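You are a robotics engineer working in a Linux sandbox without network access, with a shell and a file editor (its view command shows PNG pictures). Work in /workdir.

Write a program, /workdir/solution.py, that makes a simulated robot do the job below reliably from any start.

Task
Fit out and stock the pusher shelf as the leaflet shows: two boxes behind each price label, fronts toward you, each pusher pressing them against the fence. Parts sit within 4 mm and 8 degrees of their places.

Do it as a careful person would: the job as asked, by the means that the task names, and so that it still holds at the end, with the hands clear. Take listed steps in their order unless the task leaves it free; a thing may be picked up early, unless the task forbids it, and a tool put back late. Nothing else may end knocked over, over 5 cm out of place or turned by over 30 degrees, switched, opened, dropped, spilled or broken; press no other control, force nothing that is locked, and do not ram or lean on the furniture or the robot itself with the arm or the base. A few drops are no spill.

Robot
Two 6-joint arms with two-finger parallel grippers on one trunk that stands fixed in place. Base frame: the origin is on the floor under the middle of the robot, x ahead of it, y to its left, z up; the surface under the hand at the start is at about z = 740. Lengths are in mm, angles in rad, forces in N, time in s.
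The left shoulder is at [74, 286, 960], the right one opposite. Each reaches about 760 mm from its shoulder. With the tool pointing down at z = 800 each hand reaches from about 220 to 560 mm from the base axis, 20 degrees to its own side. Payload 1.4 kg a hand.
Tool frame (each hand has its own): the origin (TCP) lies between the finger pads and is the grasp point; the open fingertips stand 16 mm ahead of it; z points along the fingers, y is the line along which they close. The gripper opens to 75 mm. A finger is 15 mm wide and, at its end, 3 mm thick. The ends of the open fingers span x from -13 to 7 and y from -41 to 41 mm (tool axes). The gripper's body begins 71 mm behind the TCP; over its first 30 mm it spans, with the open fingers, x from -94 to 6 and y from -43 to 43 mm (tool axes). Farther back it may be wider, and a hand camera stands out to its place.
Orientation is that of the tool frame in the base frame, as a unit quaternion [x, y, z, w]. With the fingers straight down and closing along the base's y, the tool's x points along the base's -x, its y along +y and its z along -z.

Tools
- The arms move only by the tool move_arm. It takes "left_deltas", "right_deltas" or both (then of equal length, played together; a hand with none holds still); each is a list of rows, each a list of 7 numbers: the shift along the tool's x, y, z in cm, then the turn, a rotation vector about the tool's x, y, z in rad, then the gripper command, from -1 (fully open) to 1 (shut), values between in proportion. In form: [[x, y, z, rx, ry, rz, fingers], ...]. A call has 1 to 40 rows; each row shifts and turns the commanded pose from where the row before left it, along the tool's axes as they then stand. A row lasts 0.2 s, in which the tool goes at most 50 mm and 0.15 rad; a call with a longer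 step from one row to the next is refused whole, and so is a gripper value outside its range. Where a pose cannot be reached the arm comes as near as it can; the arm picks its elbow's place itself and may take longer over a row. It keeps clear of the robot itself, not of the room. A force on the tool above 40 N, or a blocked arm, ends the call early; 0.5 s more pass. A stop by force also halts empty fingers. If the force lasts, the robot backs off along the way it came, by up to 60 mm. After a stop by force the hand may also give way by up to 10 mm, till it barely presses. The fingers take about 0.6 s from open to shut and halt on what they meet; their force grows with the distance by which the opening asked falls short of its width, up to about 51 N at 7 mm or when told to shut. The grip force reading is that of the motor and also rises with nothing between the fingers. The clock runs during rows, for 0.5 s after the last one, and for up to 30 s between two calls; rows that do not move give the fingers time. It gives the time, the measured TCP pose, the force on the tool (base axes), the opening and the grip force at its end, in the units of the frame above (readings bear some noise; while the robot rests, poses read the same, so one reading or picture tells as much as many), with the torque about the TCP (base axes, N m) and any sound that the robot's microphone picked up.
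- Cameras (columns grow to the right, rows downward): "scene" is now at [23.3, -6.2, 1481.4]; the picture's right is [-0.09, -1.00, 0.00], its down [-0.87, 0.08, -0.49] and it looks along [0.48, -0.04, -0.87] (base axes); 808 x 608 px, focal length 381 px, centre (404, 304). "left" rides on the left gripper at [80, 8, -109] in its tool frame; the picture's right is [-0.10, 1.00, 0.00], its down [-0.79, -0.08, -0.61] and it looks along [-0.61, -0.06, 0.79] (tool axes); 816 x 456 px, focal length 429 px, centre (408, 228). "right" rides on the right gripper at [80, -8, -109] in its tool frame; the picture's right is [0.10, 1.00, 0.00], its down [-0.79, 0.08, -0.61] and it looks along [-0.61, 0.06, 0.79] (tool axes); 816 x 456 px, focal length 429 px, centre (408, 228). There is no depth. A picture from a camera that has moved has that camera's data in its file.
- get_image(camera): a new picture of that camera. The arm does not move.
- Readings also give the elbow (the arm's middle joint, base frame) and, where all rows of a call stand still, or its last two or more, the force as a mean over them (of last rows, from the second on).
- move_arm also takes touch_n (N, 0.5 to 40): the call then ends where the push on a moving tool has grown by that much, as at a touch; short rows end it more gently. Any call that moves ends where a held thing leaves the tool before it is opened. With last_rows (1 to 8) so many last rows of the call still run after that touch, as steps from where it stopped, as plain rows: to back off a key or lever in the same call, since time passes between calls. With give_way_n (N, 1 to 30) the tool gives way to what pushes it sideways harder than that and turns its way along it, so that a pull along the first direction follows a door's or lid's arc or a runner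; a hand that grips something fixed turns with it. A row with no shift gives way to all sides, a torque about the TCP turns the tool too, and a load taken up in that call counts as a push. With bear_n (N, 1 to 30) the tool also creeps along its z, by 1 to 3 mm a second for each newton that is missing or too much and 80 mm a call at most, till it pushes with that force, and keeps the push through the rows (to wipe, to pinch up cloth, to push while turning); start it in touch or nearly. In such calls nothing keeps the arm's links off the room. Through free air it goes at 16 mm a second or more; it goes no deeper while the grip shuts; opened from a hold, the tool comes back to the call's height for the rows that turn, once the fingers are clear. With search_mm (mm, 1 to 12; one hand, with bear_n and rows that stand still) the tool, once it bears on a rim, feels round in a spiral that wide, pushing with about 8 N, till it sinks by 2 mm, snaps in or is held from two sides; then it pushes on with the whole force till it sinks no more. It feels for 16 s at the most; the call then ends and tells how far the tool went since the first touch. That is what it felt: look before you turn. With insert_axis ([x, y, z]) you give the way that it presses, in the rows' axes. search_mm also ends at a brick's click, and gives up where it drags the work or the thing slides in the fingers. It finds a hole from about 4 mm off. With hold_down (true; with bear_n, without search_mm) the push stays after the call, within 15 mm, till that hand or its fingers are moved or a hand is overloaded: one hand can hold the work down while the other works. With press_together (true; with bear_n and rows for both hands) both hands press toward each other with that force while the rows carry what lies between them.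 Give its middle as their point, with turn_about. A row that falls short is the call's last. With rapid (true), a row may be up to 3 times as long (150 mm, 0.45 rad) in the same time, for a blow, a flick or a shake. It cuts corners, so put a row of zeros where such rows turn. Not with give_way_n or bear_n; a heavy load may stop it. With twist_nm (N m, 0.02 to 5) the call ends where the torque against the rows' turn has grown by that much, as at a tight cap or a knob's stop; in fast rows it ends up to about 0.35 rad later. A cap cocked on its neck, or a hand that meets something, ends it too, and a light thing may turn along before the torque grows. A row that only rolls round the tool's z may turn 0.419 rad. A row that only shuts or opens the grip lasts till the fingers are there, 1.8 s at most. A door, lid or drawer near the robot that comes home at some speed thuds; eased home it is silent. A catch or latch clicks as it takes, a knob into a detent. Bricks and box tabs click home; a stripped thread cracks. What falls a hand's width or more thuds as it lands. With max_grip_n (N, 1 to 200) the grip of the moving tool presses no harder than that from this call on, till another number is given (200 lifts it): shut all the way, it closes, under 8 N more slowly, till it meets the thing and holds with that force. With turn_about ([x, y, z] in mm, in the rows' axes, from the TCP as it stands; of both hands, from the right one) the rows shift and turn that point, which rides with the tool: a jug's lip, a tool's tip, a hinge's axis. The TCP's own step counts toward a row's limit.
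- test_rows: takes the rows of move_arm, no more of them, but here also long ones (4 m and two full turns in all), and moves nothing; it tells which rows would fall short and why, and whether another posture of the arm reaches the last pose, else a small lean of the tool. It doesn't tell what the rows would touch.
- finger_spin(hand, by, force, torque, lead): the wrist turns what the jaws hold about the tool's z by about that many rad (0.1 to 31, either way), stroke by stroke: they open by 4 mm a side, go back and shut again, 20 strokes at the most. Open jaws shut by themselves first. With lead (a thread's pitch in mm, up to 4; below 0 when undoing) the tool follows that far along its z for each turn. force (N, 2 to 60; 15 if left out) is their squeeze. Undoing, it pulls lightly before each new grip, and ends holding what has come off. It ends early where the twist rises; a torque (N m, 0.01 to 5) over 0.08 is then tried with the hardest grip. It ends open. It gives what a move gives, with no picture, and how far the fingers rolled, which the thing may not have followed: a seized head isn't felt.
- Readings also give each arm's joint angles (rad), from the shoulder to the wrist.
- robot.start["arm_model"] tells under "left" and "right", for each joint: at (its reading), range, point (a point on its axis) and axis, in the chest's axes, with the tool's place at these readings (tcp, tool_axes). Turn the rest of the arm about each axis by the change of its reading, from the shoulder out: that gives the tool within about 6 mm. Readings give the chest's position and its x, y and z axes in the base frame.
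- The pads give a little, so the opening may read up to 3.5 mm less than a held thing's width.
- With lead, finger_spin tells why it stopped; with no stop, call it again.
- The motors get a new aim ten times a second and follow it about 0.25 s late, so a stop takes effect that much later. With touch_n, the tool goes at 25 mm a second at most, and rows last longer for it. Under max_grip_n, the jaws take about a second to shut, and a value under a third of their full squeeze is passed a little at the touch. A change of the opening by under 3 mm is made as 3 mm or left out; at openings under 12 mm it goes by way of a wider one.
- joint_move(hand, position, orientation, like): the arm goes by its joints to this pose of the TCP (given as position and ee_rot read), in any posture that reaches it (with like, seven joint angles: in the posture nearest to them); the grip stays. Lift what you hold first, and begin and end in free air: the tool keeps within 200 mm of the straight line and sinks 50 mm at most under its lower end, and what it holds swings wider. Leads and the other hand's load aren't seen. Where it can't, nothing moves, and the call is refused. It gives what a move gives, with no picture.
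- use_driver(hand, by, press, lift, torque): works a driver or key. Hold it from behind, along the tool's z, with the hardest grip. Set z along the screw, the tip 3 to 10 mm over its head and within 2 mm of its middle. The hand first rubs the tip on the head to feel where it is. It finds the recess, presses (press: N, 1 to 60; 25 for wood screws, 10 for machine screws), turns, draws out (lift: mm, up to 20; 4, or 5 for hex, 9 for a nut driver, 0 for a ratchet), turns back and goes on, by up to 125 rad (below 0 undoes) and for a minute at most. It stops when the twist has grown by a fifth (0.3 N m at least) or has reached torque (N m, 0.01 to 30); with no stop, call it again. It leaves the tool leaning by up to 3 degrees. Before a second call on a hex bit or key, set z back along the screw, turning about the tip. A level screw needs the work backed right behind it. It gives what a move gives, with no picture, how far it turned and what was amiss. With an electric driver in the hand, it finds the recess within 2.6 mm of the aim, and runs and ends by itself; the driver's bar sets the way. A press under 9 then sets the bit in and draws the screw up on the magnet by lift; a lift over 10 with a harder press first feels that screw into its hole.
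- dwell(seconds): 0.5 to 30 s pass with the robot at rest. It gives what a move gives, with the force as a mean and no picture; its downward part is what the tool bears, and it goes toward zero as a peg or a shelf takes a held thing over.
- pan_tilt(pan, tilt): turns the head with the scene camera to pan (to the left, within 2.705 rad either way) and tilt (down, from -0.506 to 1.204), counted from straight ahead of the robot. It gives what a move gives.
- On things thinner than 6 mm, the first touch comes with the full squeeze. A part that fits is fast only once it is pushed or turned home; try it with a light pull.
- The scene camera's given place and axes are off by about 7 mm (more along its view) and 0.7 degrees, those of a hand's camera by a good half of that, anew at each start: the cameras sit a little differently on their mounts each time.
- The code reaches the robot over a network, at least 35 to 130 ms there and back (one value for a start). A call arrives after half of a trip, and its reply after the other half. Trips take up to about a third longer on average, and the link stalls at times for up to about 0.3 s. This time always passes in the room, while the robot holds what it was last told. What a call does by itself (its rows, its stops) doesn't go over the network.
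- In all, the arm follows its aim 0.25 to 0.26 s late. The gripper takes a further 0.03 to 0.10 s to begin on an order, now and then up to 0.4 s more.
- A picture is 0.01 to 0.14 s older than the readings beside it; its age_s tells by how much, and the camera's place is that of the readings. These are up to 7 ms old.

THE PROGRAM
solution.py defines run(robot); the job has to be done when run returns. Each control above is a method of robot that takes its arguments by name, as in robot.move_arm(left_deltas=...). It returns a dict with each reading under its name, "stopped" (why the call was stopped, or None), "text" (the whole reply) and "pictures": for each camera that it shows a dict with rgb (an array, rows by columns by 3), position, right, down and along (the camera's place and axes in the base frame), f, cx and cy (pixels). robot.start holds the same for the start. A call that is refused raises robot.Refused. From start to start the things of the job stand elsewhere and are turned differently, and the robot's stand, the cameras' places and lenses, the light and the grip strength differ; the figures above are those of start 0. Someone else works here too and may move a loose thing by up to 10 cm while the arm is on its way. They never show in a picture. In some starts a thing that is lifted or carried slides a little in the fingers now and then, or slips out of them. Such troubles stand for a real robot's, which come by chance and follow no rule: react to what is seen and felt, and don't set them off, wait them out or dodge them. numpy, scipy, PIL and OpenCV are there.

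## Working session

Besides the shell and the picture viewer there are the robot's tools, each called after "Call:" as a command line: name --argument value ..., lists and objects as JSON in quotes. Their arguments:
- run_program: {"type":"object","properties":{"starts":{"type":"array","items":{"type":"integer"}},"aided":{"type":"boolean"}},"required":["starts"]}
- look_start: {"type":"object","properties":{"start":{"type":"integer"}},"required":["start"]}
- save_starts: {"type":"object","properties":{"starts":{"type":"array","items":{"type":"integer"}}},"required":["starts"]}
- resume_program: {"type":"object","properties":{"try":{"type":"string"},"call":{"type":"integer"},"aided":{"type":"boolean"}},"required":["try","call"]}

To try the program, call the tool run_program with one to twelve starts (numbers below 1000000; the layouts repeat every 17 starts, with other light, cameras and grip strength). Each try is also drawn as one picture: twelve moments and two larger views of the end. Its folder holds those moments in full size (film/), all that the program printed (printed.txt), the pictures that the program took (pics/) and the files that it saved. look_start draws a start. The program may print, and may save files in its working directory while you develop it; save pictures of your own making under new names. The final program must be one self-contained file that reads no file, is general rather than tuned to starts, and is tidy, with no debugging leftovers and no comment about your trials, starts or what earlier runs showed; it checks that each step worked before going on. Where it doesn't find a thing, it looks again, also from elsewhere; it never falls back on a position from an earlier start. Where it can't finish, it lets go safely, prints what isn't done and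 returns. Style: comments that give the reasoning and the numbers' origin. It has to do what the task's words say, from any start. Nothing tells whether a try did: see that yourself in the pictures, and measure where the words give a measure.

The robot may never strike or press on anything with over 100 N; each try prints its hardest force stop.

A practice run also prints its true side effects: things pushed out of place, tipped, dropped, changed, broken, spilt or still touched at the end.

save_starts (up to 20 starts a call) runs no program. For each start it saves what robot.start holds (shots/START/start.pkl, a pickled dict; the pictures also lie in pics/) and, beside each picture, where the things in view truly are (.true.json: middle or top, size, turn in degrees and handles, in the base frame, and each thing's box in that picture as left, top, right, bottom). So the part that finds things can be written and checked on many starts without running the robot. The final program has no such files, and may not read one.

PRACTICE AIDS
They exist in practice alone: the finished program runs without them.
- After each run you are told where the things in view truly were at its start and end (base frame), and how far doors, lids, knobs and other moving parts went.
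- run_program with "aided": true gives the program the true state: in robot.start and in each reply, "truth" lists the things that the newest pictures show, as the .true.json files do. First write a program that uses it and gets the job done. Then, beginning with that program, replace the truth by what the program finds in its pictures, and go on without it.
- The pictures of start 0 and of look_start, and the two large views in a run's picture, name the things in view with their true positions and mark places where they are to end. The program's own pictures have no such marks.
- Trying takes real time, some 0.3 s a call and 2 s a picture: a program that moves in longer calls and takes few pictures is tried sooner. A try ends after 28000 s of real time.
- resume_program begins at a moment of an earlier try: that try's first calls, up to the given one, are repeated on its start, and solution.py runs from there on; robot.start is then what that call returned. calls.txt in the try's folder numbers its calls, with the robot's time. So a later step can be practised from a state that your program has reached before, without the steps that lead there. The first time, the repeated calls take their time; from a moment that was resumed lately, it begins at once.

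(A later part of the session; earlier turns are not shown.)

View /tmp/m0.png

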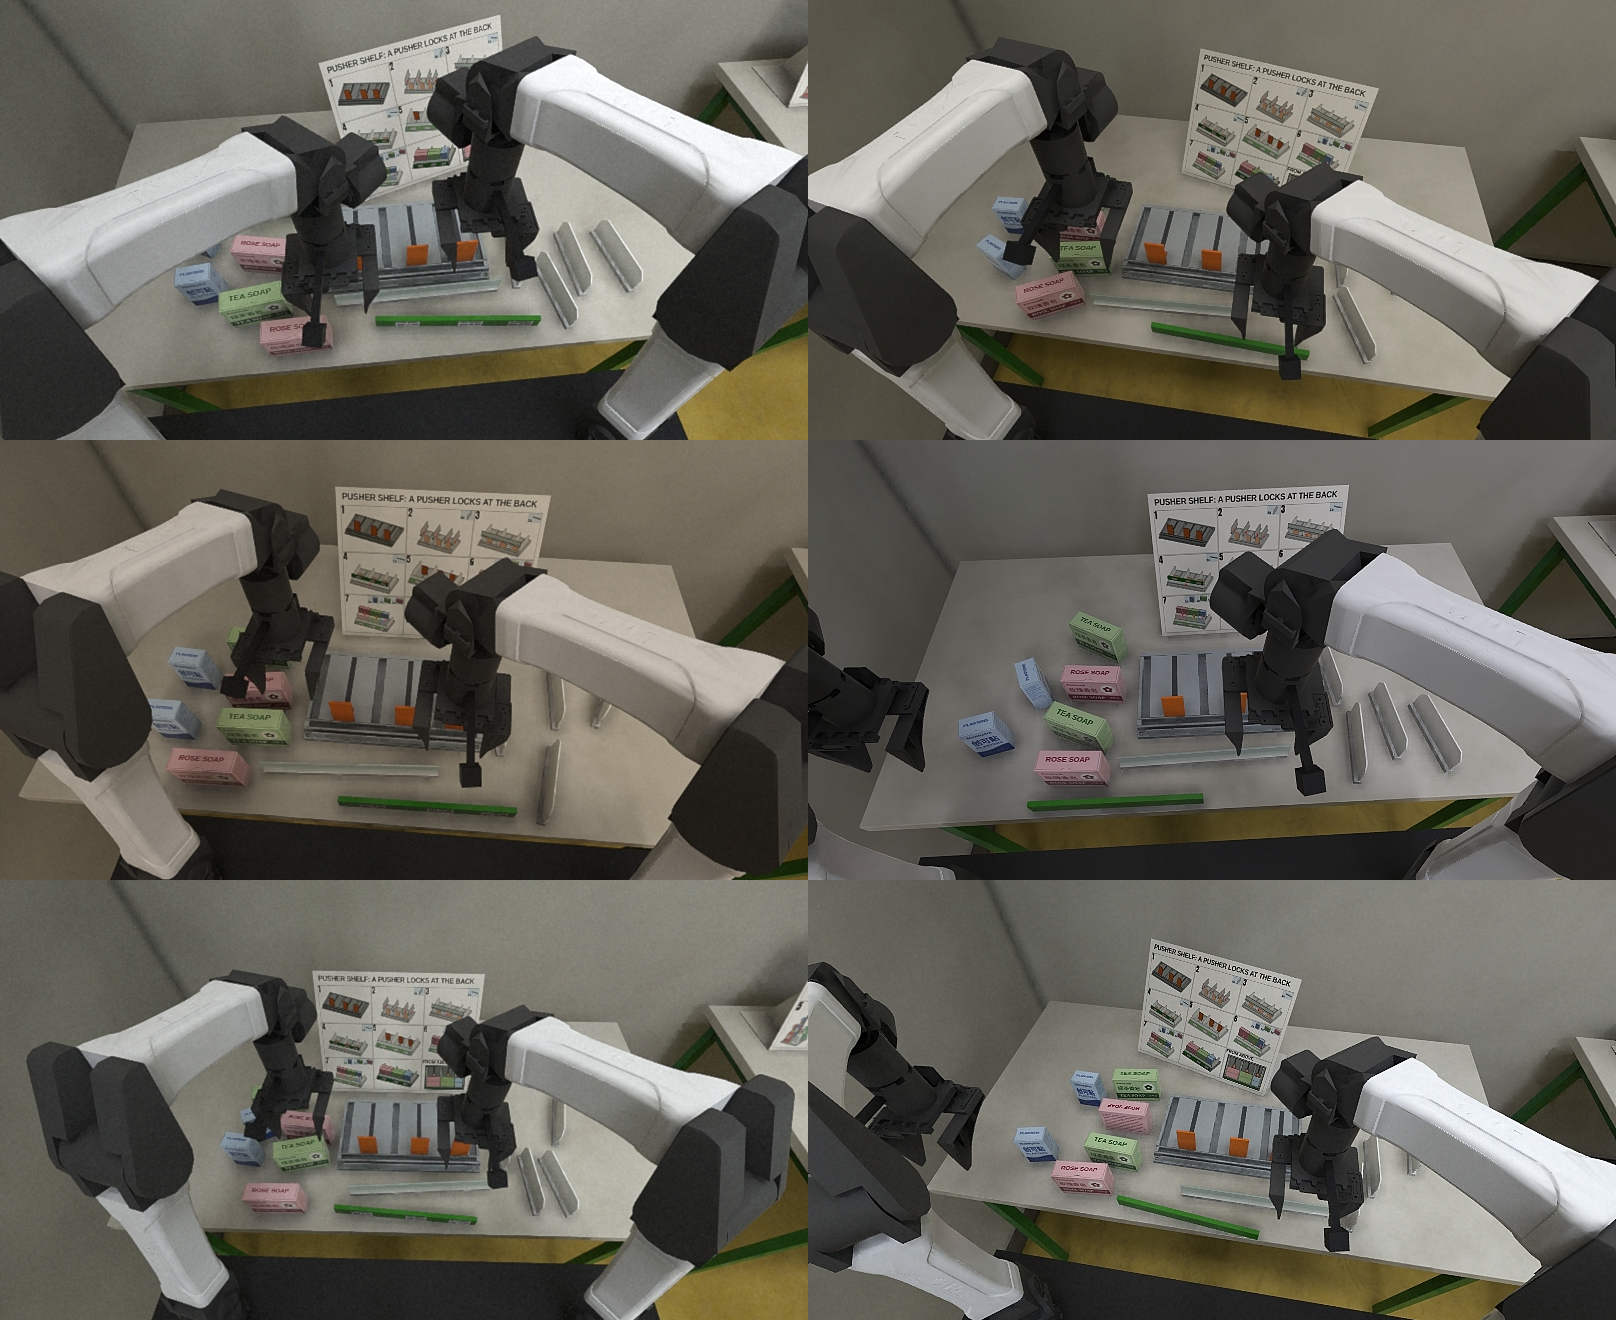

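```bash
mkdir -p /workdir/dev; cd /workdir; cat > dev/base0.py <<'E'
import numpy as np, pickle, time
from scipy.spatial.transform import Rotation as Rot
from PIL import Image
np.set_printoptions(precision=1, suppress=True, linewidth=200)
DOWN=np.array([[-1.,0,0],[0,1,0],[0,0,-1]])
def Rz(a): return Rot.from_euler('z',a,degrees=True).as_matrix()
def Ry(a): return Rot.from_euler('y',a,degrees=True).as_matrix()
def Rx(a): return Rot.from_euler('x',a,degrees=True).as_matrix()
class B:
    def __init__(s,robot):
        s.r=robot; s.last=robot.start; s.log=[]
        s.cmd={h:s.pose(h) for h in('left','right')}
        s.g={'left':-1,'right':-1}
    def pose(s,h):
        return np.array(s.last[h+'_position'],float),Rot.from_quat(s.last[h+'_ee_rot']).as_matrix()
    def rows(s,h,p,R,g,step=40,astep=0.12,frm=None):
        p0,R0=frm or s.cmd[h]
        rv=Rot.from_matrix(R0.T@R).as_rotvec()
        n=int(max(1,np.ceil(np.linalg.norm(p-p0)/step),np.ceil(np.linalg.norm(rv)/astep)))
        out=[]
        for i in range(n):
            Ri=R0@Rot.from_rotvec(rv*i/n).as_matrix()
            out.append([*(Ri.T@(p-p0)/n/10),*(rv/n),g])
        return [[float(x) for x in r] for r in out]
    def go(s,h,p,R,g=None,step=40,hold=0,**kw):
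        p=np.array(p,float)
        if g is not None: s.g[h]=g
        rows=s.rows(h,p,R,s.g[h],step)+[[0,0,0,0,0,0,s.g[h]]]*hold
        s.last=s.r.move_arm(**{h+'_deltas':rows},**kw)
        s.cmd[h]=(p,R)
        q,Q=s.pose(h)
        print(h,'to',p,'err',q-p,np.degrees(Rot.from_matrix(Q@R.T).as_rotvec()),'F',s.last[h+'_contact_force'],s.last['stopped'],list(s.last.get('pictures',{})),'t',s.last['clock'])
        return s.last
    def pic(s,c,name):
        r=s.r.get_image(camera=c)
        s.log.append((name,c,r))
        Image.fromarray(r['pictures'][c]['rgb']).save(f'my_{name}.png')
        return r
    def save(s):
        pickle.dump(s.log,open('log.pkl','wb'))
E
cat dev/base0.py > solution.py; cat >> solution.py <<'E'
def run(robot):
    b=B(robot)
    r=b.go('left',[250,480,1020],Rz(45)@DOWN)
    print(r['text']); print(r.keys())
    b.go('right',[250,-480,1020],Rz(-45)@DOWN)
    r=b.pic('scene','scene0'); print(r['text'], r.keys())
    b.last=robot.pan_tilt(pan=0,tilt=0.8); print(b.last['text'])
    b.pic('scene','scene1')
    b.go('right',[450,-120,1020],Ry(-35)@DOWN)
    b.pic('right','leaf0')
    b.go('right',[560,-60,1000],Ry(-35)@DOWN)
    b.pic('right','leaf1')
    b.go('right',[610,-60,960],Ry(-35)@DOWN)
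    b.pic('right','leaf2')
    b.go('right',[560,40,980],Ry(-35)@DOWN)
    b.pic('right','leaf3')
    b.go('right',[560,-160,980],Ry(-35)@DOWN)
    b.pic('right','leaf4')
    b.go('right',[450,-76,930],DOWN)
    b.pic('right','shelf0')
    b.go('right',[450,-176,880],DOWN)
    b.pic('right','shelf1')
    b.go('right',[530,-176,880],DOWN)
    b.pic('right','shelf2')
    b.go('right',[400,-176,860],DOWN)
    b.pic('right','shelf3')
    b.go('right',[300,-176,860],DOWN)
    b.pic('right','shelf4')
    b.go('right',[400,-380,880],DOWN)
    b.pic('right','div0')
    b.go('right',[400,-380,880],Rz(-80)@DOWN)
    b.pic('right','div1')
    b.save()
E
```

```text
(no output)
```

Call:
run_program --starts '[0]' --aided true

```text
start 0: the program ran to its end; ended at 31 s after 29 calls; force stops 0; side effects: none; picture: runs/003_start0/film.png
truly, at the start (base frame, mm): shelf divider middle [461.0, -290.0, 773.0], turned -95.0 degrees; shelf divider middle [360.0, -353.0, 773.0], turned -80.0 degrees; shelf divider middle [430.0, -412.0, 773.0], turned -87.0 degrees; shelf divider middle [427.0, -508.0, 773.0], turned -80.0 degrees; front fence middle [381.0, -72.0, 763.0], turned -89.0 degrees; rose soap box middle [302.0, 168.0, 781.0], turned -88.0 degrees; rose soap box middle [491.0, 240.0, 781.0], turned -101.0 degrees; tea soap box middle [377.0, 250.0, 781.0], turned -82.0 degrees; tea soap box middle [641.0, 254.0, 781.0], turned 92.0 degrees; plaster box middle [431.0, 363.0, 785.0], turned -84.0 degrees; plaster box middle [555.0, 397.0, 785.0], turned -116.0 degrees; price strip middle [314.0, -143.0, 755.0], turned -95.0 degrees; left pusher middle [456.0, 50.0, 788.0], slid to -0.0 (shut 0.0, open 135.0); right pusher middle [456.0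, -176.0, 788.0], slid to -0.0 (shut 0.0, open 135.0); middle pusher middle [456.0, -76.0, 788.0], slid to -0.0 (shut 0.0, open 135.0)
truly, at the end (base frame, mm): shelf divider middle [461.0, -290.0, 773.0], turned -95.0 degrees; shelf divider middle [360.0, -353.0, 773.0], turned -80.0 degrees; shelf divider middle [430.0, -412.0, 773.0], turned -87.0 degrees; shelf divider middle [427.0, -508.0, 773.0], turned -80.0 degrees; front fence middle [381.0, -72.0, 763.0], turned -89.0 degrees; rose soap box middle [302.0, 168.0, 781.0], turned -88.0 degrees; rose soap box middle [491.0, 240.0, 781.0], turned -101.0 degrees; tea soap box middle [377.0, 250.0, 781.0], turned -82.0 degrees; tea soap box middle [641.0, 254.0, 781.0], turned 92.0 degrees; plaster box middle [431.0, 363.0, 785.0], turned -84.0 degrees; plaster box middle [555.0, 397.0, 785.0], turned -116.0 degrees; price strip middle [314.0, -143.0, 755.0], turned -95.0 degrees; right pusher middle [456.0, -176.0, 788.0], slid to -0.0 (shut 0.0, open 135.0); middle pusher middle [456.0, -76.0, 788.0], slid to -0.0 (shut 0.0, open 135.0)
truly, parts that move: left pusher slides from 0 (shut) to 135 (open) mm: -0 at the start, -0 to -0 on the way, -0 at the end; right pusher slides from 0 (shut) to 135 (open) mm: -0 at the start, -0 to -0 on the way, -0 at the end; middle pusher slides from 0 (shut) to 135 (open) mm: -0 at the start, -0 to -0 on the way, -0 at the end
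_grip_force', 'left_joint angles', 'left_elbow', 'right_position', 'right_ee_rot', 'right_contact_force', 'right_wrist_torque', 'right_gripper_width', 'right_grip_force', 'right_joint angles', 'right_elbow', "left joints allow a turn about the tool's z of", 'chest position', 'chest axes', 'head pan, tilt', 'truth', 'pictures'])
right to [ 250. -480. 1020.] err [0.7 0.1 0.2] [-0.1  0.  -0. ] F [-3.2, 2.4, -2.9] None [] t 5.4
taken dict_keys(['stopped', 'text', 'taken', 'truth', 'pictures'])
clock: 7.2
left_position: [249.4, 480.9, 1021.0]
left_ee_rot: [-0.383, 0.924, 0.001, 0.002]
left_contact_force: [-0.4, -1.1, -0.8]
left_wrist_torque: [0.01, 0.02, 0.01]
left_gripper_width: 75.0
left_grip_force: 0.0
left_joint angles: [-0.766, 0.138, 0.0, 1.515, 1.487, 1.571, 0.019]
left_elbow: [100.0, 338.9, 1222.0]
right_position: [250.9, -480.1, 1020.2]
right_ee_rot: [0.383, 0.924, 0.0, 0.001]
right_contact_force: [-1.8, 1.0, -1.4]
right_wrist_torque: [-0.06, -0.04, -0.06]
right_gripper_width: 75.0
right_grip_force: 0.0
right_joint angles: [-0.761, 0.14, 0.0, 1.515, 1.485, 1.571, 0.028]
right_elbow: [101.3, -338.9, 1220.9]
chest position: [0.0, -0.0, 959.8]
chest axes: [[1.0, 0.0, 0.0], [0.0, 1.0, 0.0], [0.0, 0.0, 1.0]]
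head pan, tilt: [0.002, 0.799]
right to [ 450. -120. 1020.] err [-1.3  0.9  0. ] [ 0.3  0.2 -0.1] F [-6.1, -3.8, -4.0] None [] t 10.4
right to [ 560.  -60. 1000.] err [2.4 0.7 3.2] [ 0.5 -0.7 -0.2] F [-4.5, -2.6, 0.1] None [] t 12.2
right to [610. -60. 960.] err [-43.2   0.2  34.7] [ 0.2 -0.6  0.2] F [-0.6, -0.3, -1.7] None [] t 13.6
right to [560.  40. 980.] err [ -2.4 -86.3  14.5] [ 0.2 -0.3  0.2] F [0.6, -0.3, -0.2] None [] t 14.8
right to [ 560. -160.  980.] err [ -3.5 -86.6   9.8] [-0.1  0.4 -0. ] F [6.0, 1.2, 1.5] None [] t 16.9
right to [450. -76. 930.] err [ -1.6 -87.5  15. ] [ 0.1 -0.3  0. ] F [-10.8, -3.2, -2.8] None [] t 19.0
right to [ 450. -176.  880.] err [ -0.9 -86.   11.9] [-0.3  0.   0. ] F [-1.8, -0.9, -0.2] None [] t 20.7
right to [ 530. -176.  880.] err [  2.1 -84.7  13.9] [ 0. -4.  0.] F [-11.0, -1.0, -1.9] None [] t 22.1
right to [ 400. -176.  860.] err [-10.9 -87.7  11.9] [-0.2 -0.6  0.1] F [6.3, -0.6, -0.3] None [] t 23.9
right to [ 300. -176.  860.] err [-11.8 -87.2  10.4] [-0.2 -0.3  0. ] F [4.7, -0.2, 0.2] None [] t 25.5
right to [ 400. -380.  880.] err [-13.7 -85.4  12.9] [-0.5 -0.5 -0.1] F [-5.5, 3.0, -0.6] None [] t 27.6
right to [ 400. -380.  880.] err [-12.4 -85.4  11.1] [ 0.4 -0.5  0.2] F [4.5, -2.5, 0.1] None [] t 31.1
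```

```bash
cd /workdir; ls -R runs/003_start0 | head -90; head -c 5000 runs/003_start0/printed.txt; cat runs/003_start0/calls.txt | cut -c1-250
```

```text
runs/003_start0:
calls.txt
film
film.png
log.pkl
my_div0.png
my_div1.png
my_leaf0.png
my_leaf1.png
my_leaf2.png
my_leaf3.png
my_leaf4.png
my_scene0.png
my_scene1.png
my_shelf0.png
my_shelf1.png
my_shelf2.png
my_shelf3.png
my_shelf4.png
pics
printed.txt
solution.py

runs/003_start0/film:
00_0s.png
01_5s.png
02_5s.png
03_5s.png
04_7s.png
05_12s.png
06_12s.png
07_19s.png
08_24s.png
09_31s.png
10_31s.png
11_31s.png

runs/003_start0/pics:
000_left.json
000_left.png
000_right.json
000_right.png
000_scene.json
000_scene.png
004_scene.json
004_scene.png
006_scene.json
006_scene.png
008_right.json
008_right.png
010_right.json
010_right.png
013_right.json
013_right.png
015_right.json
015_right.png
017_right.json
017_right.png
020_right.json
020_right.png
022_right.json
022_right.png
024_right.json
024_right.png
026_right.json
026_right.png
029_right.json
029_right.png
031_right.json
031_right.png
034_right.json
034_right.png
left to [ 250.  480. 1020.] err [-0.2  0.1  0.9] [ 0.2 -0.2 -0.2] F [1.0, 2.8, 1.5] None [] t 3.0
clock: 3.0
left_position: [249.8, 480.1, 1020.9]
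left_ee_rot: [-0.381, 0.925, 0.001, 0.002]
left_contact_force: [1.0, 2.8, 1.5]
left_wrist_torque: [-0.04, -0.02, -0.06]
left_gripper_width: 75.0
left_grip_force: 0.0
left_joint angles: [-0.763, 0.136, 0.0, 1.518, 1.485, 1.571, 0.019]
left_elbow: [100.1, 338.1, 1222.0]
right_position: [301.3, -142.9, 1003.6]
right_ee_rot: [0.0, 1.0, 0.003, -0.001]
right_contact_force: [0.8, 0.7, 0.6]
right_wrist_torque: [0.0, 0.03, 0.01]
right_gripper_width: 75.0
right_grip_force: 0.0
right_joint angles: [0.501, 0.208, 0.0, 1.503, 1.429, 1.566, 0.501]
right_elbow: [124.9, -264.1, 1217.9]
left joints allow a turn about the tool's z of: [2.094, -2.094]
chest position: [0.0, -0.0, 959.8]
chest axes: [[1.0, 0.0, 0.0], [0.0, 1.0, 0.0], [0.0, 0.0, 1.0]]
head pan, tilt: [-0.089, 1.063]
dict_keys(['stopped', 'text', 'clock', 'left_position', 'left_ee_rot', 'left_contact_force', 'left_wrist_torque', 'left_gripper_width', 'left_grip_force', 'left_joint angles', 'left_elbow', 'right_position', 'right_ee_rot', 'right_contact_force', 'right_wrist_torque', 'right_gripper_width', 'right_grip_force', 'right_joint angles', 'right_elbow', "left joints allow a turn about the tool's z of", 'chest position', 'chest axes', 'head pan, tilt', 'truth', 'pictures'])
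right to [ 250. -480. 1020.] err [0.7 0.1 0.2] [-0.1  0.  -0. ] F [-3.2, 2.4, -2.9] None [] t 5.4
taken dict_keys(['stopped', 'text', 'taken', 'truth', 'pictures'])
clock: 7.2
left_position: [249.4, 480.9, 1021.0]
left_ee_rot: [-0.383, 0.924, 0.001, 0.002]
left_contact_force: [-0.4, -1.1, -0.8]
left_wrist_torque: [0.01, 0.02, 0.01]
left_gripper_width: 75.0
left_grip_force: 0.0
left_joint angles: [-0.766, 0.138, 0.0, 1.515, 1.487, 1.571, 0.019]
left_elbow: [100.0, 338.9, 1222.0]
right_position: [250.9, -480.1, 1020.2]
right_ee_rot: [0.383, 0.924, 0.0, 0.001]
right_contact_force: [-1.8, 1.0, -1.4]
right_wrist_torque: [-0.06, -0.04, -0.06]
right_gripper_width: 75.0
right_grip_force: 0.0
right_joint angles: [-0.761, 0.14, 0.0, 1.515, 1.485, 1.571, 0.028]
right_elbow: [101.3, -338.9, 1220.9]
chest position: [0.0, -0.0, 959.8]
chest axes: [[1.0, 0.0, 0.0], [0.0, 1.0, 0.0], [0.0, 0.0, 1.0]]
head pan, tilt: [0.002, 0.799]
right to [ 450. -120. 1020.] err [-1.3  0.9  0. ] [ 0.3  0.2 -0.1] F [-6.1, -3.8, -4.0] None [] t 10.4
right to [ 560.  -60. 1000.] err [2.4 0.7 3.2] [ 0.5 -0.7 -0.2] F [-4.5, -2.6, 0.1] None [] t 12.2
right to [610. -60. 960.] err [-43.2   0.2  34.7] [ 0.2 -0.6  0.2] F [-0.6, -0.3, -1.7] None [] t 13.6
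right to [560.  40. 980.] err [ -2.4 -86.3  14.5] [ 0.2 -0.3  0.2] F [0.6, -0.3, -0.2] None [] t 14.8
right to [ 560. -160.  980.] err [ -3.5 -86.6   9.8] [-0.1  0.4 -0. ] F [6.0, 1.2, 1.5] None [] t 16.9
right to [450. -76. 930.] err [ -1.6 -87.5  15. ] [ 0.1 -0.3  0. ] F [-10.8, -3.2, -2.8] None [] t 19.0
right to [ 450. -176.  880.] err [ -0.9 -86.   11.9] [-0.3  0.   0. ] F [-1.8, -0.9, -0.2] None [] t 20.7
right to [ 530. -176.  880.] err [  2.1 -84.7  13.9] [ 0. -4.  0.] F [-11.0, -1.0, -1.9] None [] t 22.1
right to [ 400. -176.  860.] err [-10.9 -87.7  11.9] [-0.2 -0.6  0.1] F [6.3, -0.6, -0.3] None [] t 23.9
right to [ 300. -176.  860.] err [-11.8 -87.2  10.4] [-0.2 -0.3  0. ] F [4.7, -0.2, 0.2] None [] t 25.5
right to [ 400. -380.  880.] err [-13.7 -85.4  12.9] [-0.5 -0.5 -0.1] F [-5.5, 3.0, -0.6] None [] t 27.6
right to [ 400. -380.  880.] err [-12.4 -85.4  11.1] [ 0.4 -0.5  0.2] F [4.5, -2.5, 0.1] None [] t 31.1
1 3.0 s move_arm
2 5.4 s move_arm
3 5.4 s get_image
4 7.2 s pan_tilt
5 7.3 s get_image
6 10.4 s move_arm
7 10.5 s get_image
8 12.2 s move_arm
9 12.3 s get_image
10 13.6 s move_arm
11 13.6 s get_image
12 14.8 s move_arm
13 14.9 s get_image
14 16.9 s move_arm
15 16.9 s get_image
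16 19.0 s move_arm
17 19.0 s get_image
18 20.7 s move_arm
19 20.8 s get_image
20 22.1 s move_arm
21 22.2 s get_image
22 23.9 s move_arm
23 24.0 s get_image
24 25.5 s move_arm
25 25.6 s get_image
26 27.6 s move_arm
27 27.7 s get_image
28 31.1 s move_arm
29 31.1 s get_image
```

View /workdir/runs/003_start0/film.png

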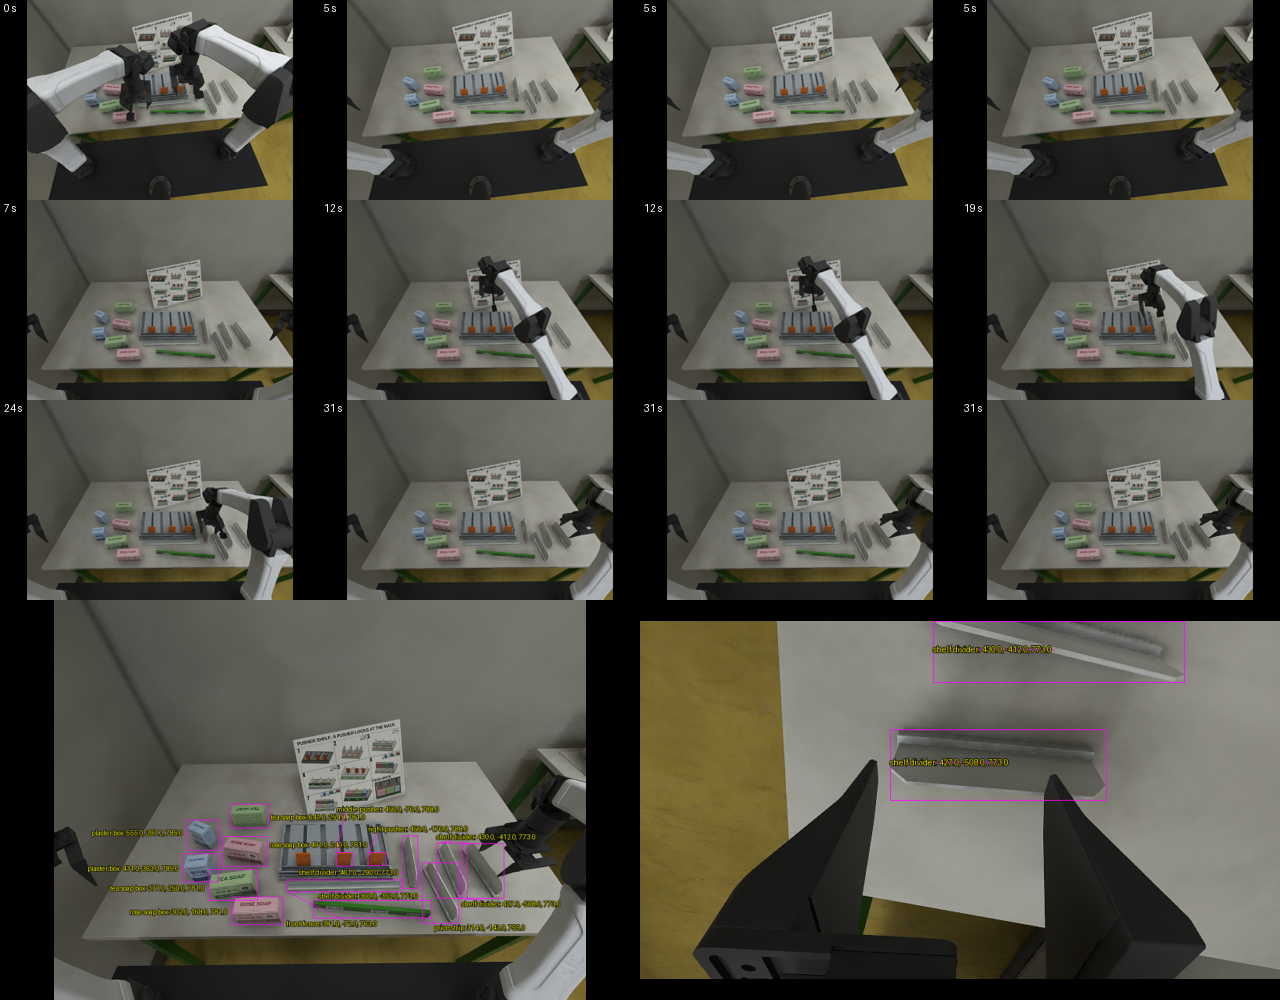

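```bash
cd /workdir/runs/003_start0; python3 -c "
from PIL import Image
W=Image.new('RGB',(816*2,456*2))
for i,n in enumerate(['leaf0','leaf1','leaf2','leaf3']):
    W.paste(Image.open(f'my_{n}.png').rotate(180),((i%2)*816,(i//2)*456))
W.save('/tmp/a.png')
W=Image.new('RGB',(816*2,456*3))
for i,n in enumerate(['shelf0','shelf1','shelf2','shelf3','shelf4','div0']):
    W.paste(Image.open(f'my_{n}.png').rotate(180),((i%2)*816,(i//2)*456))
W.save('/tmp/b.png')
"
```

```text
(no output)
```

View /tmp/a.png

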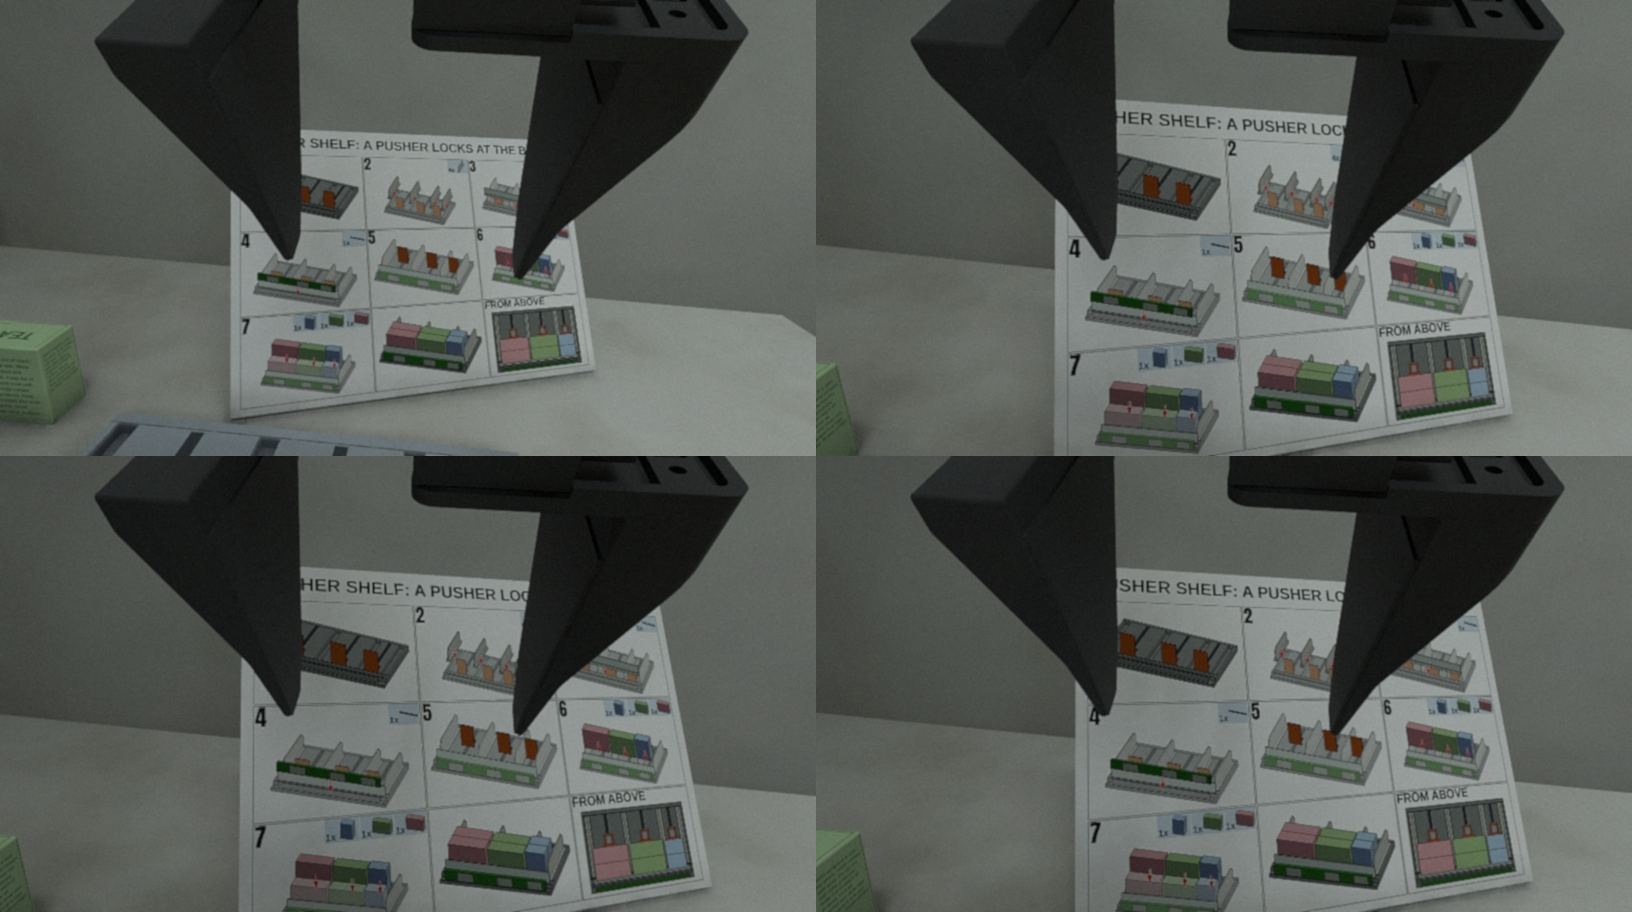

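View /tmp/b.png

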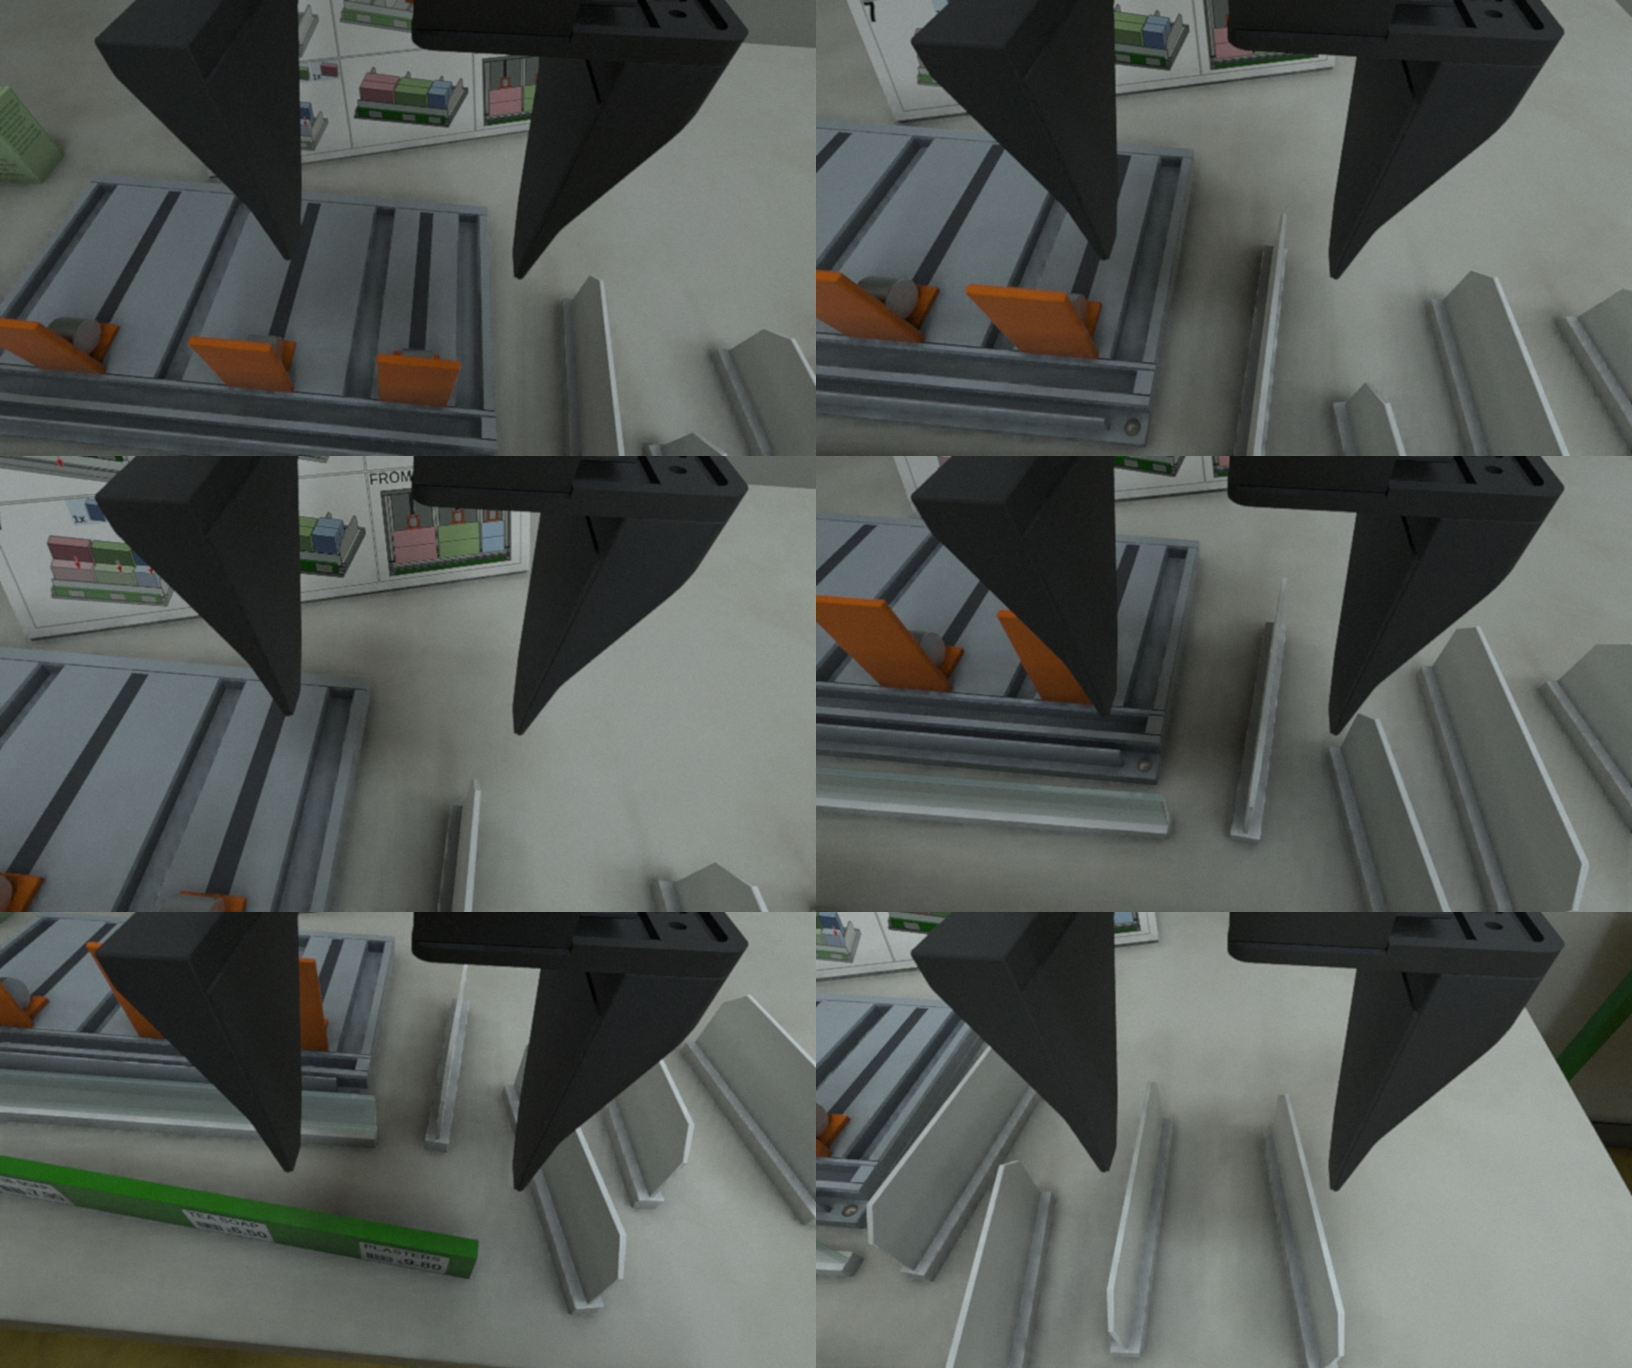

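```bash
cd /workdir/runs/003_start0; python3 -c "
from PIL import Image, ImageOps
im=Image.open('my_leaf2.png').rotate(180).crop((235,110,720,456))
ImageOps.autocontrast(im).resize((485*3,346*3),Image.LANCZOS).save('/tmp/a.png')
"
```

```text
(no output)
```

View /tmp/a.png

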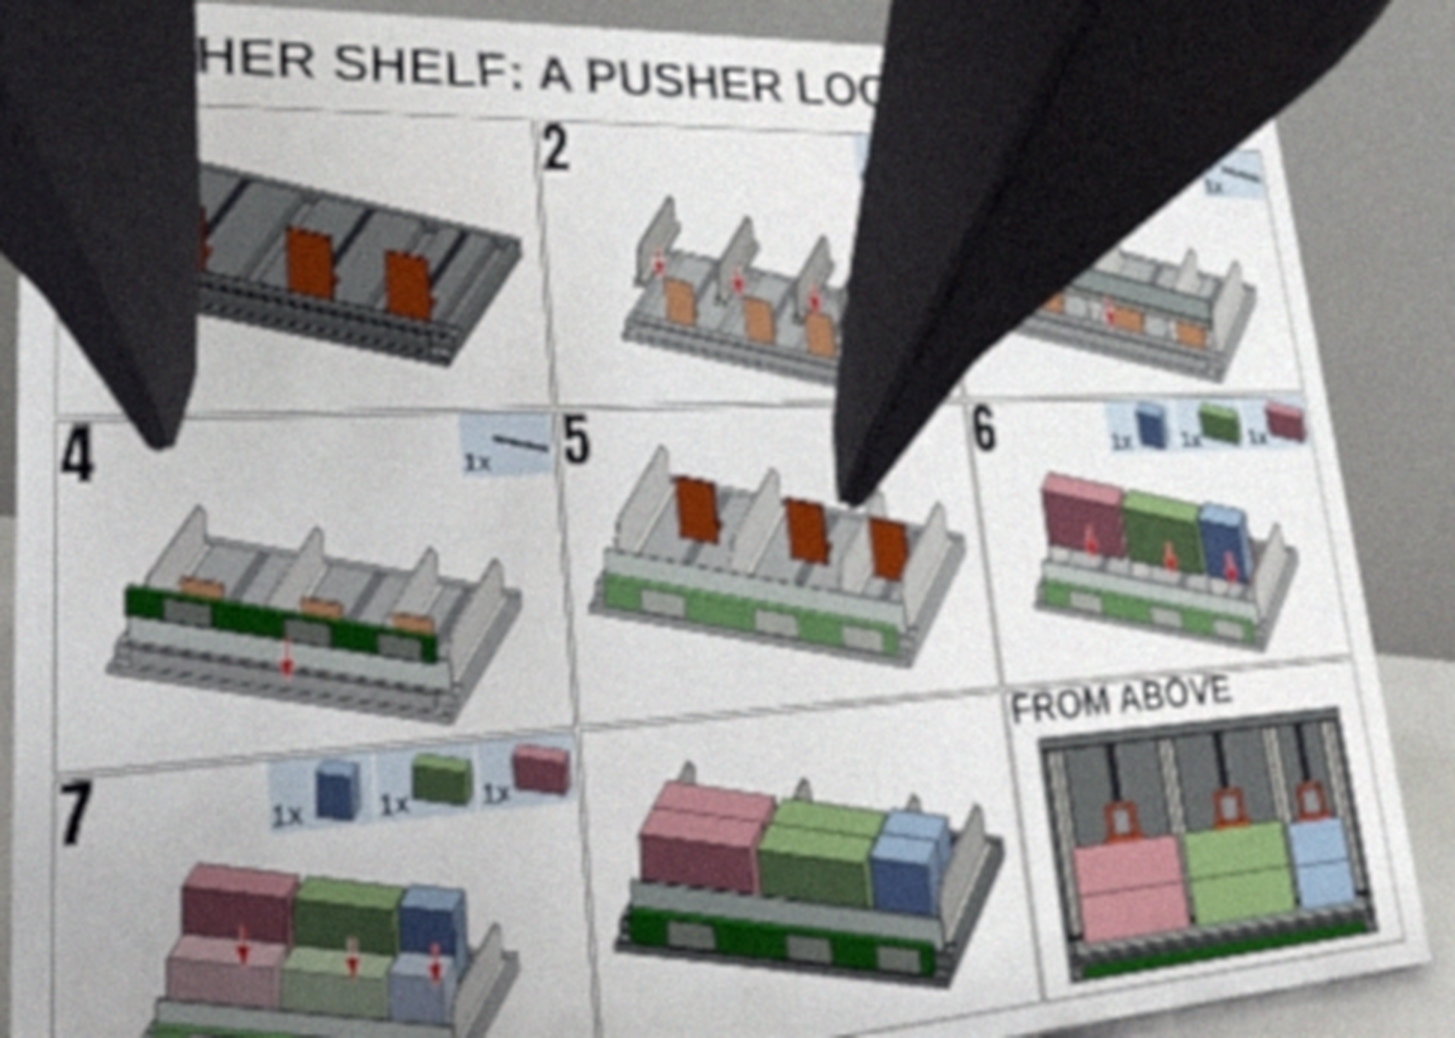

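```bash
cd /workdir; python3 -m pip list 2>/dev/null | head -30; cat > /tmp/k.py <<'E'
import pickle,numpy as np,cv2
np.set_printoptions(precision=3,suppress=True,linewidth=200)
from scipy.spatial.transform import Rotation as Rot
for s in range(17):
    d=pickle.load(open(f'shots/{s}/start.pkl','rb'))
    o=[]
    for c,p in d['pictures'].items():
        g=cv2.cvtColor(p['rgb'],cv2.COLOR_RGB2GRAY).astype(np.float32)
        L=np.abs(cv2.Laplacian(g,cv2.CV_32F))
        G=np.hypot(cv2.Sobel(g,cv2.CV_32F,1,0),cv2.Sobel(g,cv2.CV_32F,0,1))
        o.append(f"{c}: mean {g.mean():.0f} noise {np.median(L):.1f} sharp {np.percentile(G,99.7)/g.mean():.2f}")
    print(s,' | '.join(o))
for s in (0,3,7):
  d=pickle.load(open(f'shots/{s}/start.pkl','rb'))
  for h in('left','right'):
    m=d['arm_model'][h]; P=np.array(m['point']);A=np.array(m['axis']);q=np.array(m['at']);t=np.array(m['tcp']);T=np.array(m['tool_axes'])
    q0=np.array([0,0,0,np.pi/2,np.pi/2,np.pi/2,0])
    for j in range(7):
        if j==2: continue
        R=Rot.from_rotvec(A[j]/np.linalg.norm(A[j])*(q0[j]-q[j])).as_matrix()
        for k in range(j+1,7): P[k]=P[j]+R@(P[k]-P[j]);A[k]=R@A[k]
        t=P[j]+R@(t-P[j]); T=T@R.T
    print(h,P.round(1).tolist(),A.round(3).tolist(),t,T.round(3).tolist())
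    p=d['pictures'][h]; R=Rot.from_quat(d[h+'_ee_rot']).as_matrix()
    print('  cam',R.T@(p['position']-d[h+'_position']),R.T@p['right'],R.T@p['down'],R.T@p['along'])
E
python3 /tmp/k.py
```

```text
0 scene: mean 96 noise 5.0 sharp 5.00 | right: mean 88 noise 3.0 sharp 3.33 | left: mean 101 noise 3.0 sharp 5.08
1 scene: mean 84 noise 3.0 sharp 5.35 | right: mean 89 noise 3.0 sharp 4.35 | left: mean 81 noise 3.0 sharp 3.88
2 scene: mean 80 noise 4.0 sharp 4.81 | right: mean 86 noise 2.0 sharp 2.94 | left: mean 110 noise 3.0 sharp 3.81
3 scene: mean 81 noise 2.0 sharp 6.07 | right: mean 92 noise 4.0 sharp 4.48 | left: mean 81 noise 2.0 sharp 3.06
4 scene: mean 94 noise 5.0 sharp 4.46 | right: mean 106 noise 4.0 sharp 3.18 | left: mean 102 noise 3.0 sharp 3.44
5 scene: mean 95 noise 4.0 sharp 5.80 | right: mean 96 noise 2.0 sharp 4.76 | left: mean 90 noise 4.0 sharp 4.81
6 scene: mean 87 noise 5.0 sharp 4.97 | right: mean 101 noise 3.0 sharp 3.15 | left: mean 93 noise 3.0 sharp 3.56
7 scene: mean 89 noise 2.0 sharp 3.99 | right: mean 114 noise 3.0 sharp 3.41 | left: mean 118 noise 2.0 sharp 3.96
8 scene: mean 86 noise 5.0 sharp 5.78 | right: mean 86 noise 3.0 sharp 4.19 | left: mean 72 noise 5.0 sharp 4.14
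9 scene: mean 86 noise 5.0 sharp 4.76 | right: mean 90 noise 4.0 sharp 3.53 | left: mean 95 noise 3.0 sharp 4.01
10 scene: mean 94 noise 2.0 sharp 6.05 | right: mean 98 noise 3.0 sharp 3.72 | left: mean 84 noise 2.0 sharp 3.83
11 scene: mean 84 noise 4.0 sharp 4.85 | right: mean 78 noise 4.0 sharp 4.29 | left: mean 83 noise 3.0 sharp 4.58
12 scene: mean 92 noise 3.0 sharp 6.52 | right: mean 68 noise 5.0 sharp 3.65 | left: mean 85 noise 3.0 sharp 3.55
13 scene: mean 106 noise 3.0 sharp 4.79 | right: mean 106 noise 3.0 sharp 4.26 | left: mean 92 noise 3.0 sharp 4.47
14 scene: mean 82 noise 3.0 sharp 5.47 | right: mean 87 noise 3.0 sharp 4.17 | left: mean 84 noise 5.0 sharp 4.50
15 scene: mean 93 noise 3.0 sharp 4.32 | right: mean 82 noise 6.0 sharp 4.58 | left: mean 95 noise 4.0 sharp 5.34
16 scene: mean 80 noise 6.0 sharp 5.84 | right: mean 75 noise 3.0 sharp 3.55 | left: mean 84 noise 3.0 sharp 3.50
left [[60.0, 300.0, -40.9], [80.0, 300.0, 0.0], [80.0, 300.0, 0.0], [80.0, 300.0, 264.0], [325.0, 300.0, 324.0], [364.4, 300.0, 250.0], [325.0, 300.0, 214.7]] [[0.0, 0.0, -1.0], [-0.0, 1.0, 0.0], [0.0, 0.0, 0.0], [-0.0, 1.0, -0.0], [-0.0, 1.0, -0.0], [1.0, 0.0, 0.0], [-0.0, -0.0, 1.0]] [280.927 299.979  83.675] [[-1.0, -0.0, -0.0], [-0.0, 1.0, 0.0], [0.0, 0.0, -1.0]]
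  cam [  80.478    6.939 -109.223] [-0.097  0.995 -0.   ] [-0.787 -0.077 -0.612] [-0.609 -0.059  0.791]
right [[60.0, -300.0, -40.9], [80.0, -300.0, 0.0], [80.0, -300.0, 0.0], [80.0, -300.0, 264.0], [325.1, -300.0, 324.0], [364.5, -300.0, 249.9], [325.0, -300.0, 214.7]] [[0.0, 0.0, 1.0], [-0.0, 1.0, 0.0], [0.0, 0.0, 0.0], [-0.0, 1.0, -0.0], [-0.0, 1.0, -0.0], [-1.0, -0.0, 0.0], [-0.0, 0.0, -1.0]] [ 281.025 -299.974   83.657] [[-1.0, 0.0, 0.0], [0.0, 1.0, 0.0], [-0.0, 0.0, -1.0]]
  cam [  80.02    -6.739 -110.083] [0.098 0.995 0.001] [-0.786  0.078 -0.613] [-0.61   0.059  0.79 ]
left [[60.0, 300.0, -40.9], [80.0, 299.9, 0.0], [80.0, 299.9, 0.0], [80.0, 299.9, 264.0], [325.0, 300.0, 323.9], [364.5, 300.0, 250.0], [325.0, 300.0, 214.6]] [[0.0, 0.0, -1.0], [-0.0, 1.0, 0.0], [0.0, 0.0, 0.0], [-0.0, 1.0, 0.0], [-0.0, 1.0, 0.0], [1.0, 0.0, -0.0], [0.0, 0.0, 1.0]] [281.048 300.022  83.631] [[-1.0, 0.0, 0.0], [0.0, 1.0, -0.0], [-0.0, -0.0, -1.0]]
  cam [  81.152    7.186 -108.937] [-0.099  0.995 -0.001] [-0.788 -0.079 -0.611] [-0.608 -0.06   0.792]
right [[60.0, -300.0, -40.9], [80.0, -299.9, 0.0], [80.0, -299.9, 0.0], [79.9, -300.0, 264.0], [325.0, -300.0, 324.0], [364.5, -300.0, 250.0], [324.9, -300.0, 214.7]] [[0.0, 0.0, 1.0], [0.0, 1.0, 0.0], [0.0, 0.0, 0.0], [0.0, 1.0, 0.0], [0.0, 1.0, 0.0], [-1.0, 0.0, -0.0], [-0.0, -0.0, -1.0]] [ 280.911 -300.026   83.762] [[-1.0, 0.0, 0.0], [0.0, 1.0, 0.0], [-0.0, -0.0, -1.0]]
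  cam [  78.299   -7.396 -108.594] [ 0.097  0.995 -0.001] [-0.786  0.076 -0.613] [-0.61  0.06  0.79]
left [[60.0, 300.0, -40.9], [80.0, 300.0, 0.0], [80.0, 300.0, 0.0], [80.0, 300.0, 264.0], [325.0, 300.0, 324.0], [364.5, 300.0, 250.0], [325.0, 300.0, 214.8]] [[0.0, 0.0, -1.0], [-0.0, 1.0, 0.0], [0.0, 0.0, 0.0], [-0.0, 1.0, 0.0], [-0.0, 1.0, 0.0], [1.0, 0.0, 0.0], [-0.0, 0.0, 1.0]] [281.019 299.978  83.713] [[-1.0, -0.0, -0.0], [-0.0, 1.0, -0.0], [0.0, -0.0, -1.0]]
  cam [  79.4      8.14  -108.684] [-0.098  0.995  0.001] [-0.787 -0.077 -0.613] [-0.61  -0.061  0.79 ]
right [[60.0, -300.0, -40.9], [80.0, -300.0, 0.0], [80.0, -300.0, 0.0], [80.0, -299.9, 264.1], [325.0, -300.0, 324.0], [364.5, -300.0, 250.0], [325.0, -300.0, 214.7]] [[0.0, 0.0, 1.0], [0.0, 1.0, 0.0], [0.0, 0.0, 0.0], [0.0, 1.0, -0.0], [0.0, 1.0, 0.0], [-1.0, 0.0, -0.0], [-0.0, 0.0, -1.0]] [ 281.03  -299.975   83.747] [[-1.0, 0.0, 0.0], [0.0, 1.0, 0.0], [-0.0, 0.0, -1.0]]
  cam [  81.046   -8.263 -110.313] [0.098 0.995 0.001] [-0.787  0.078 -0.612] [-0.609  0.059  0.791]
```

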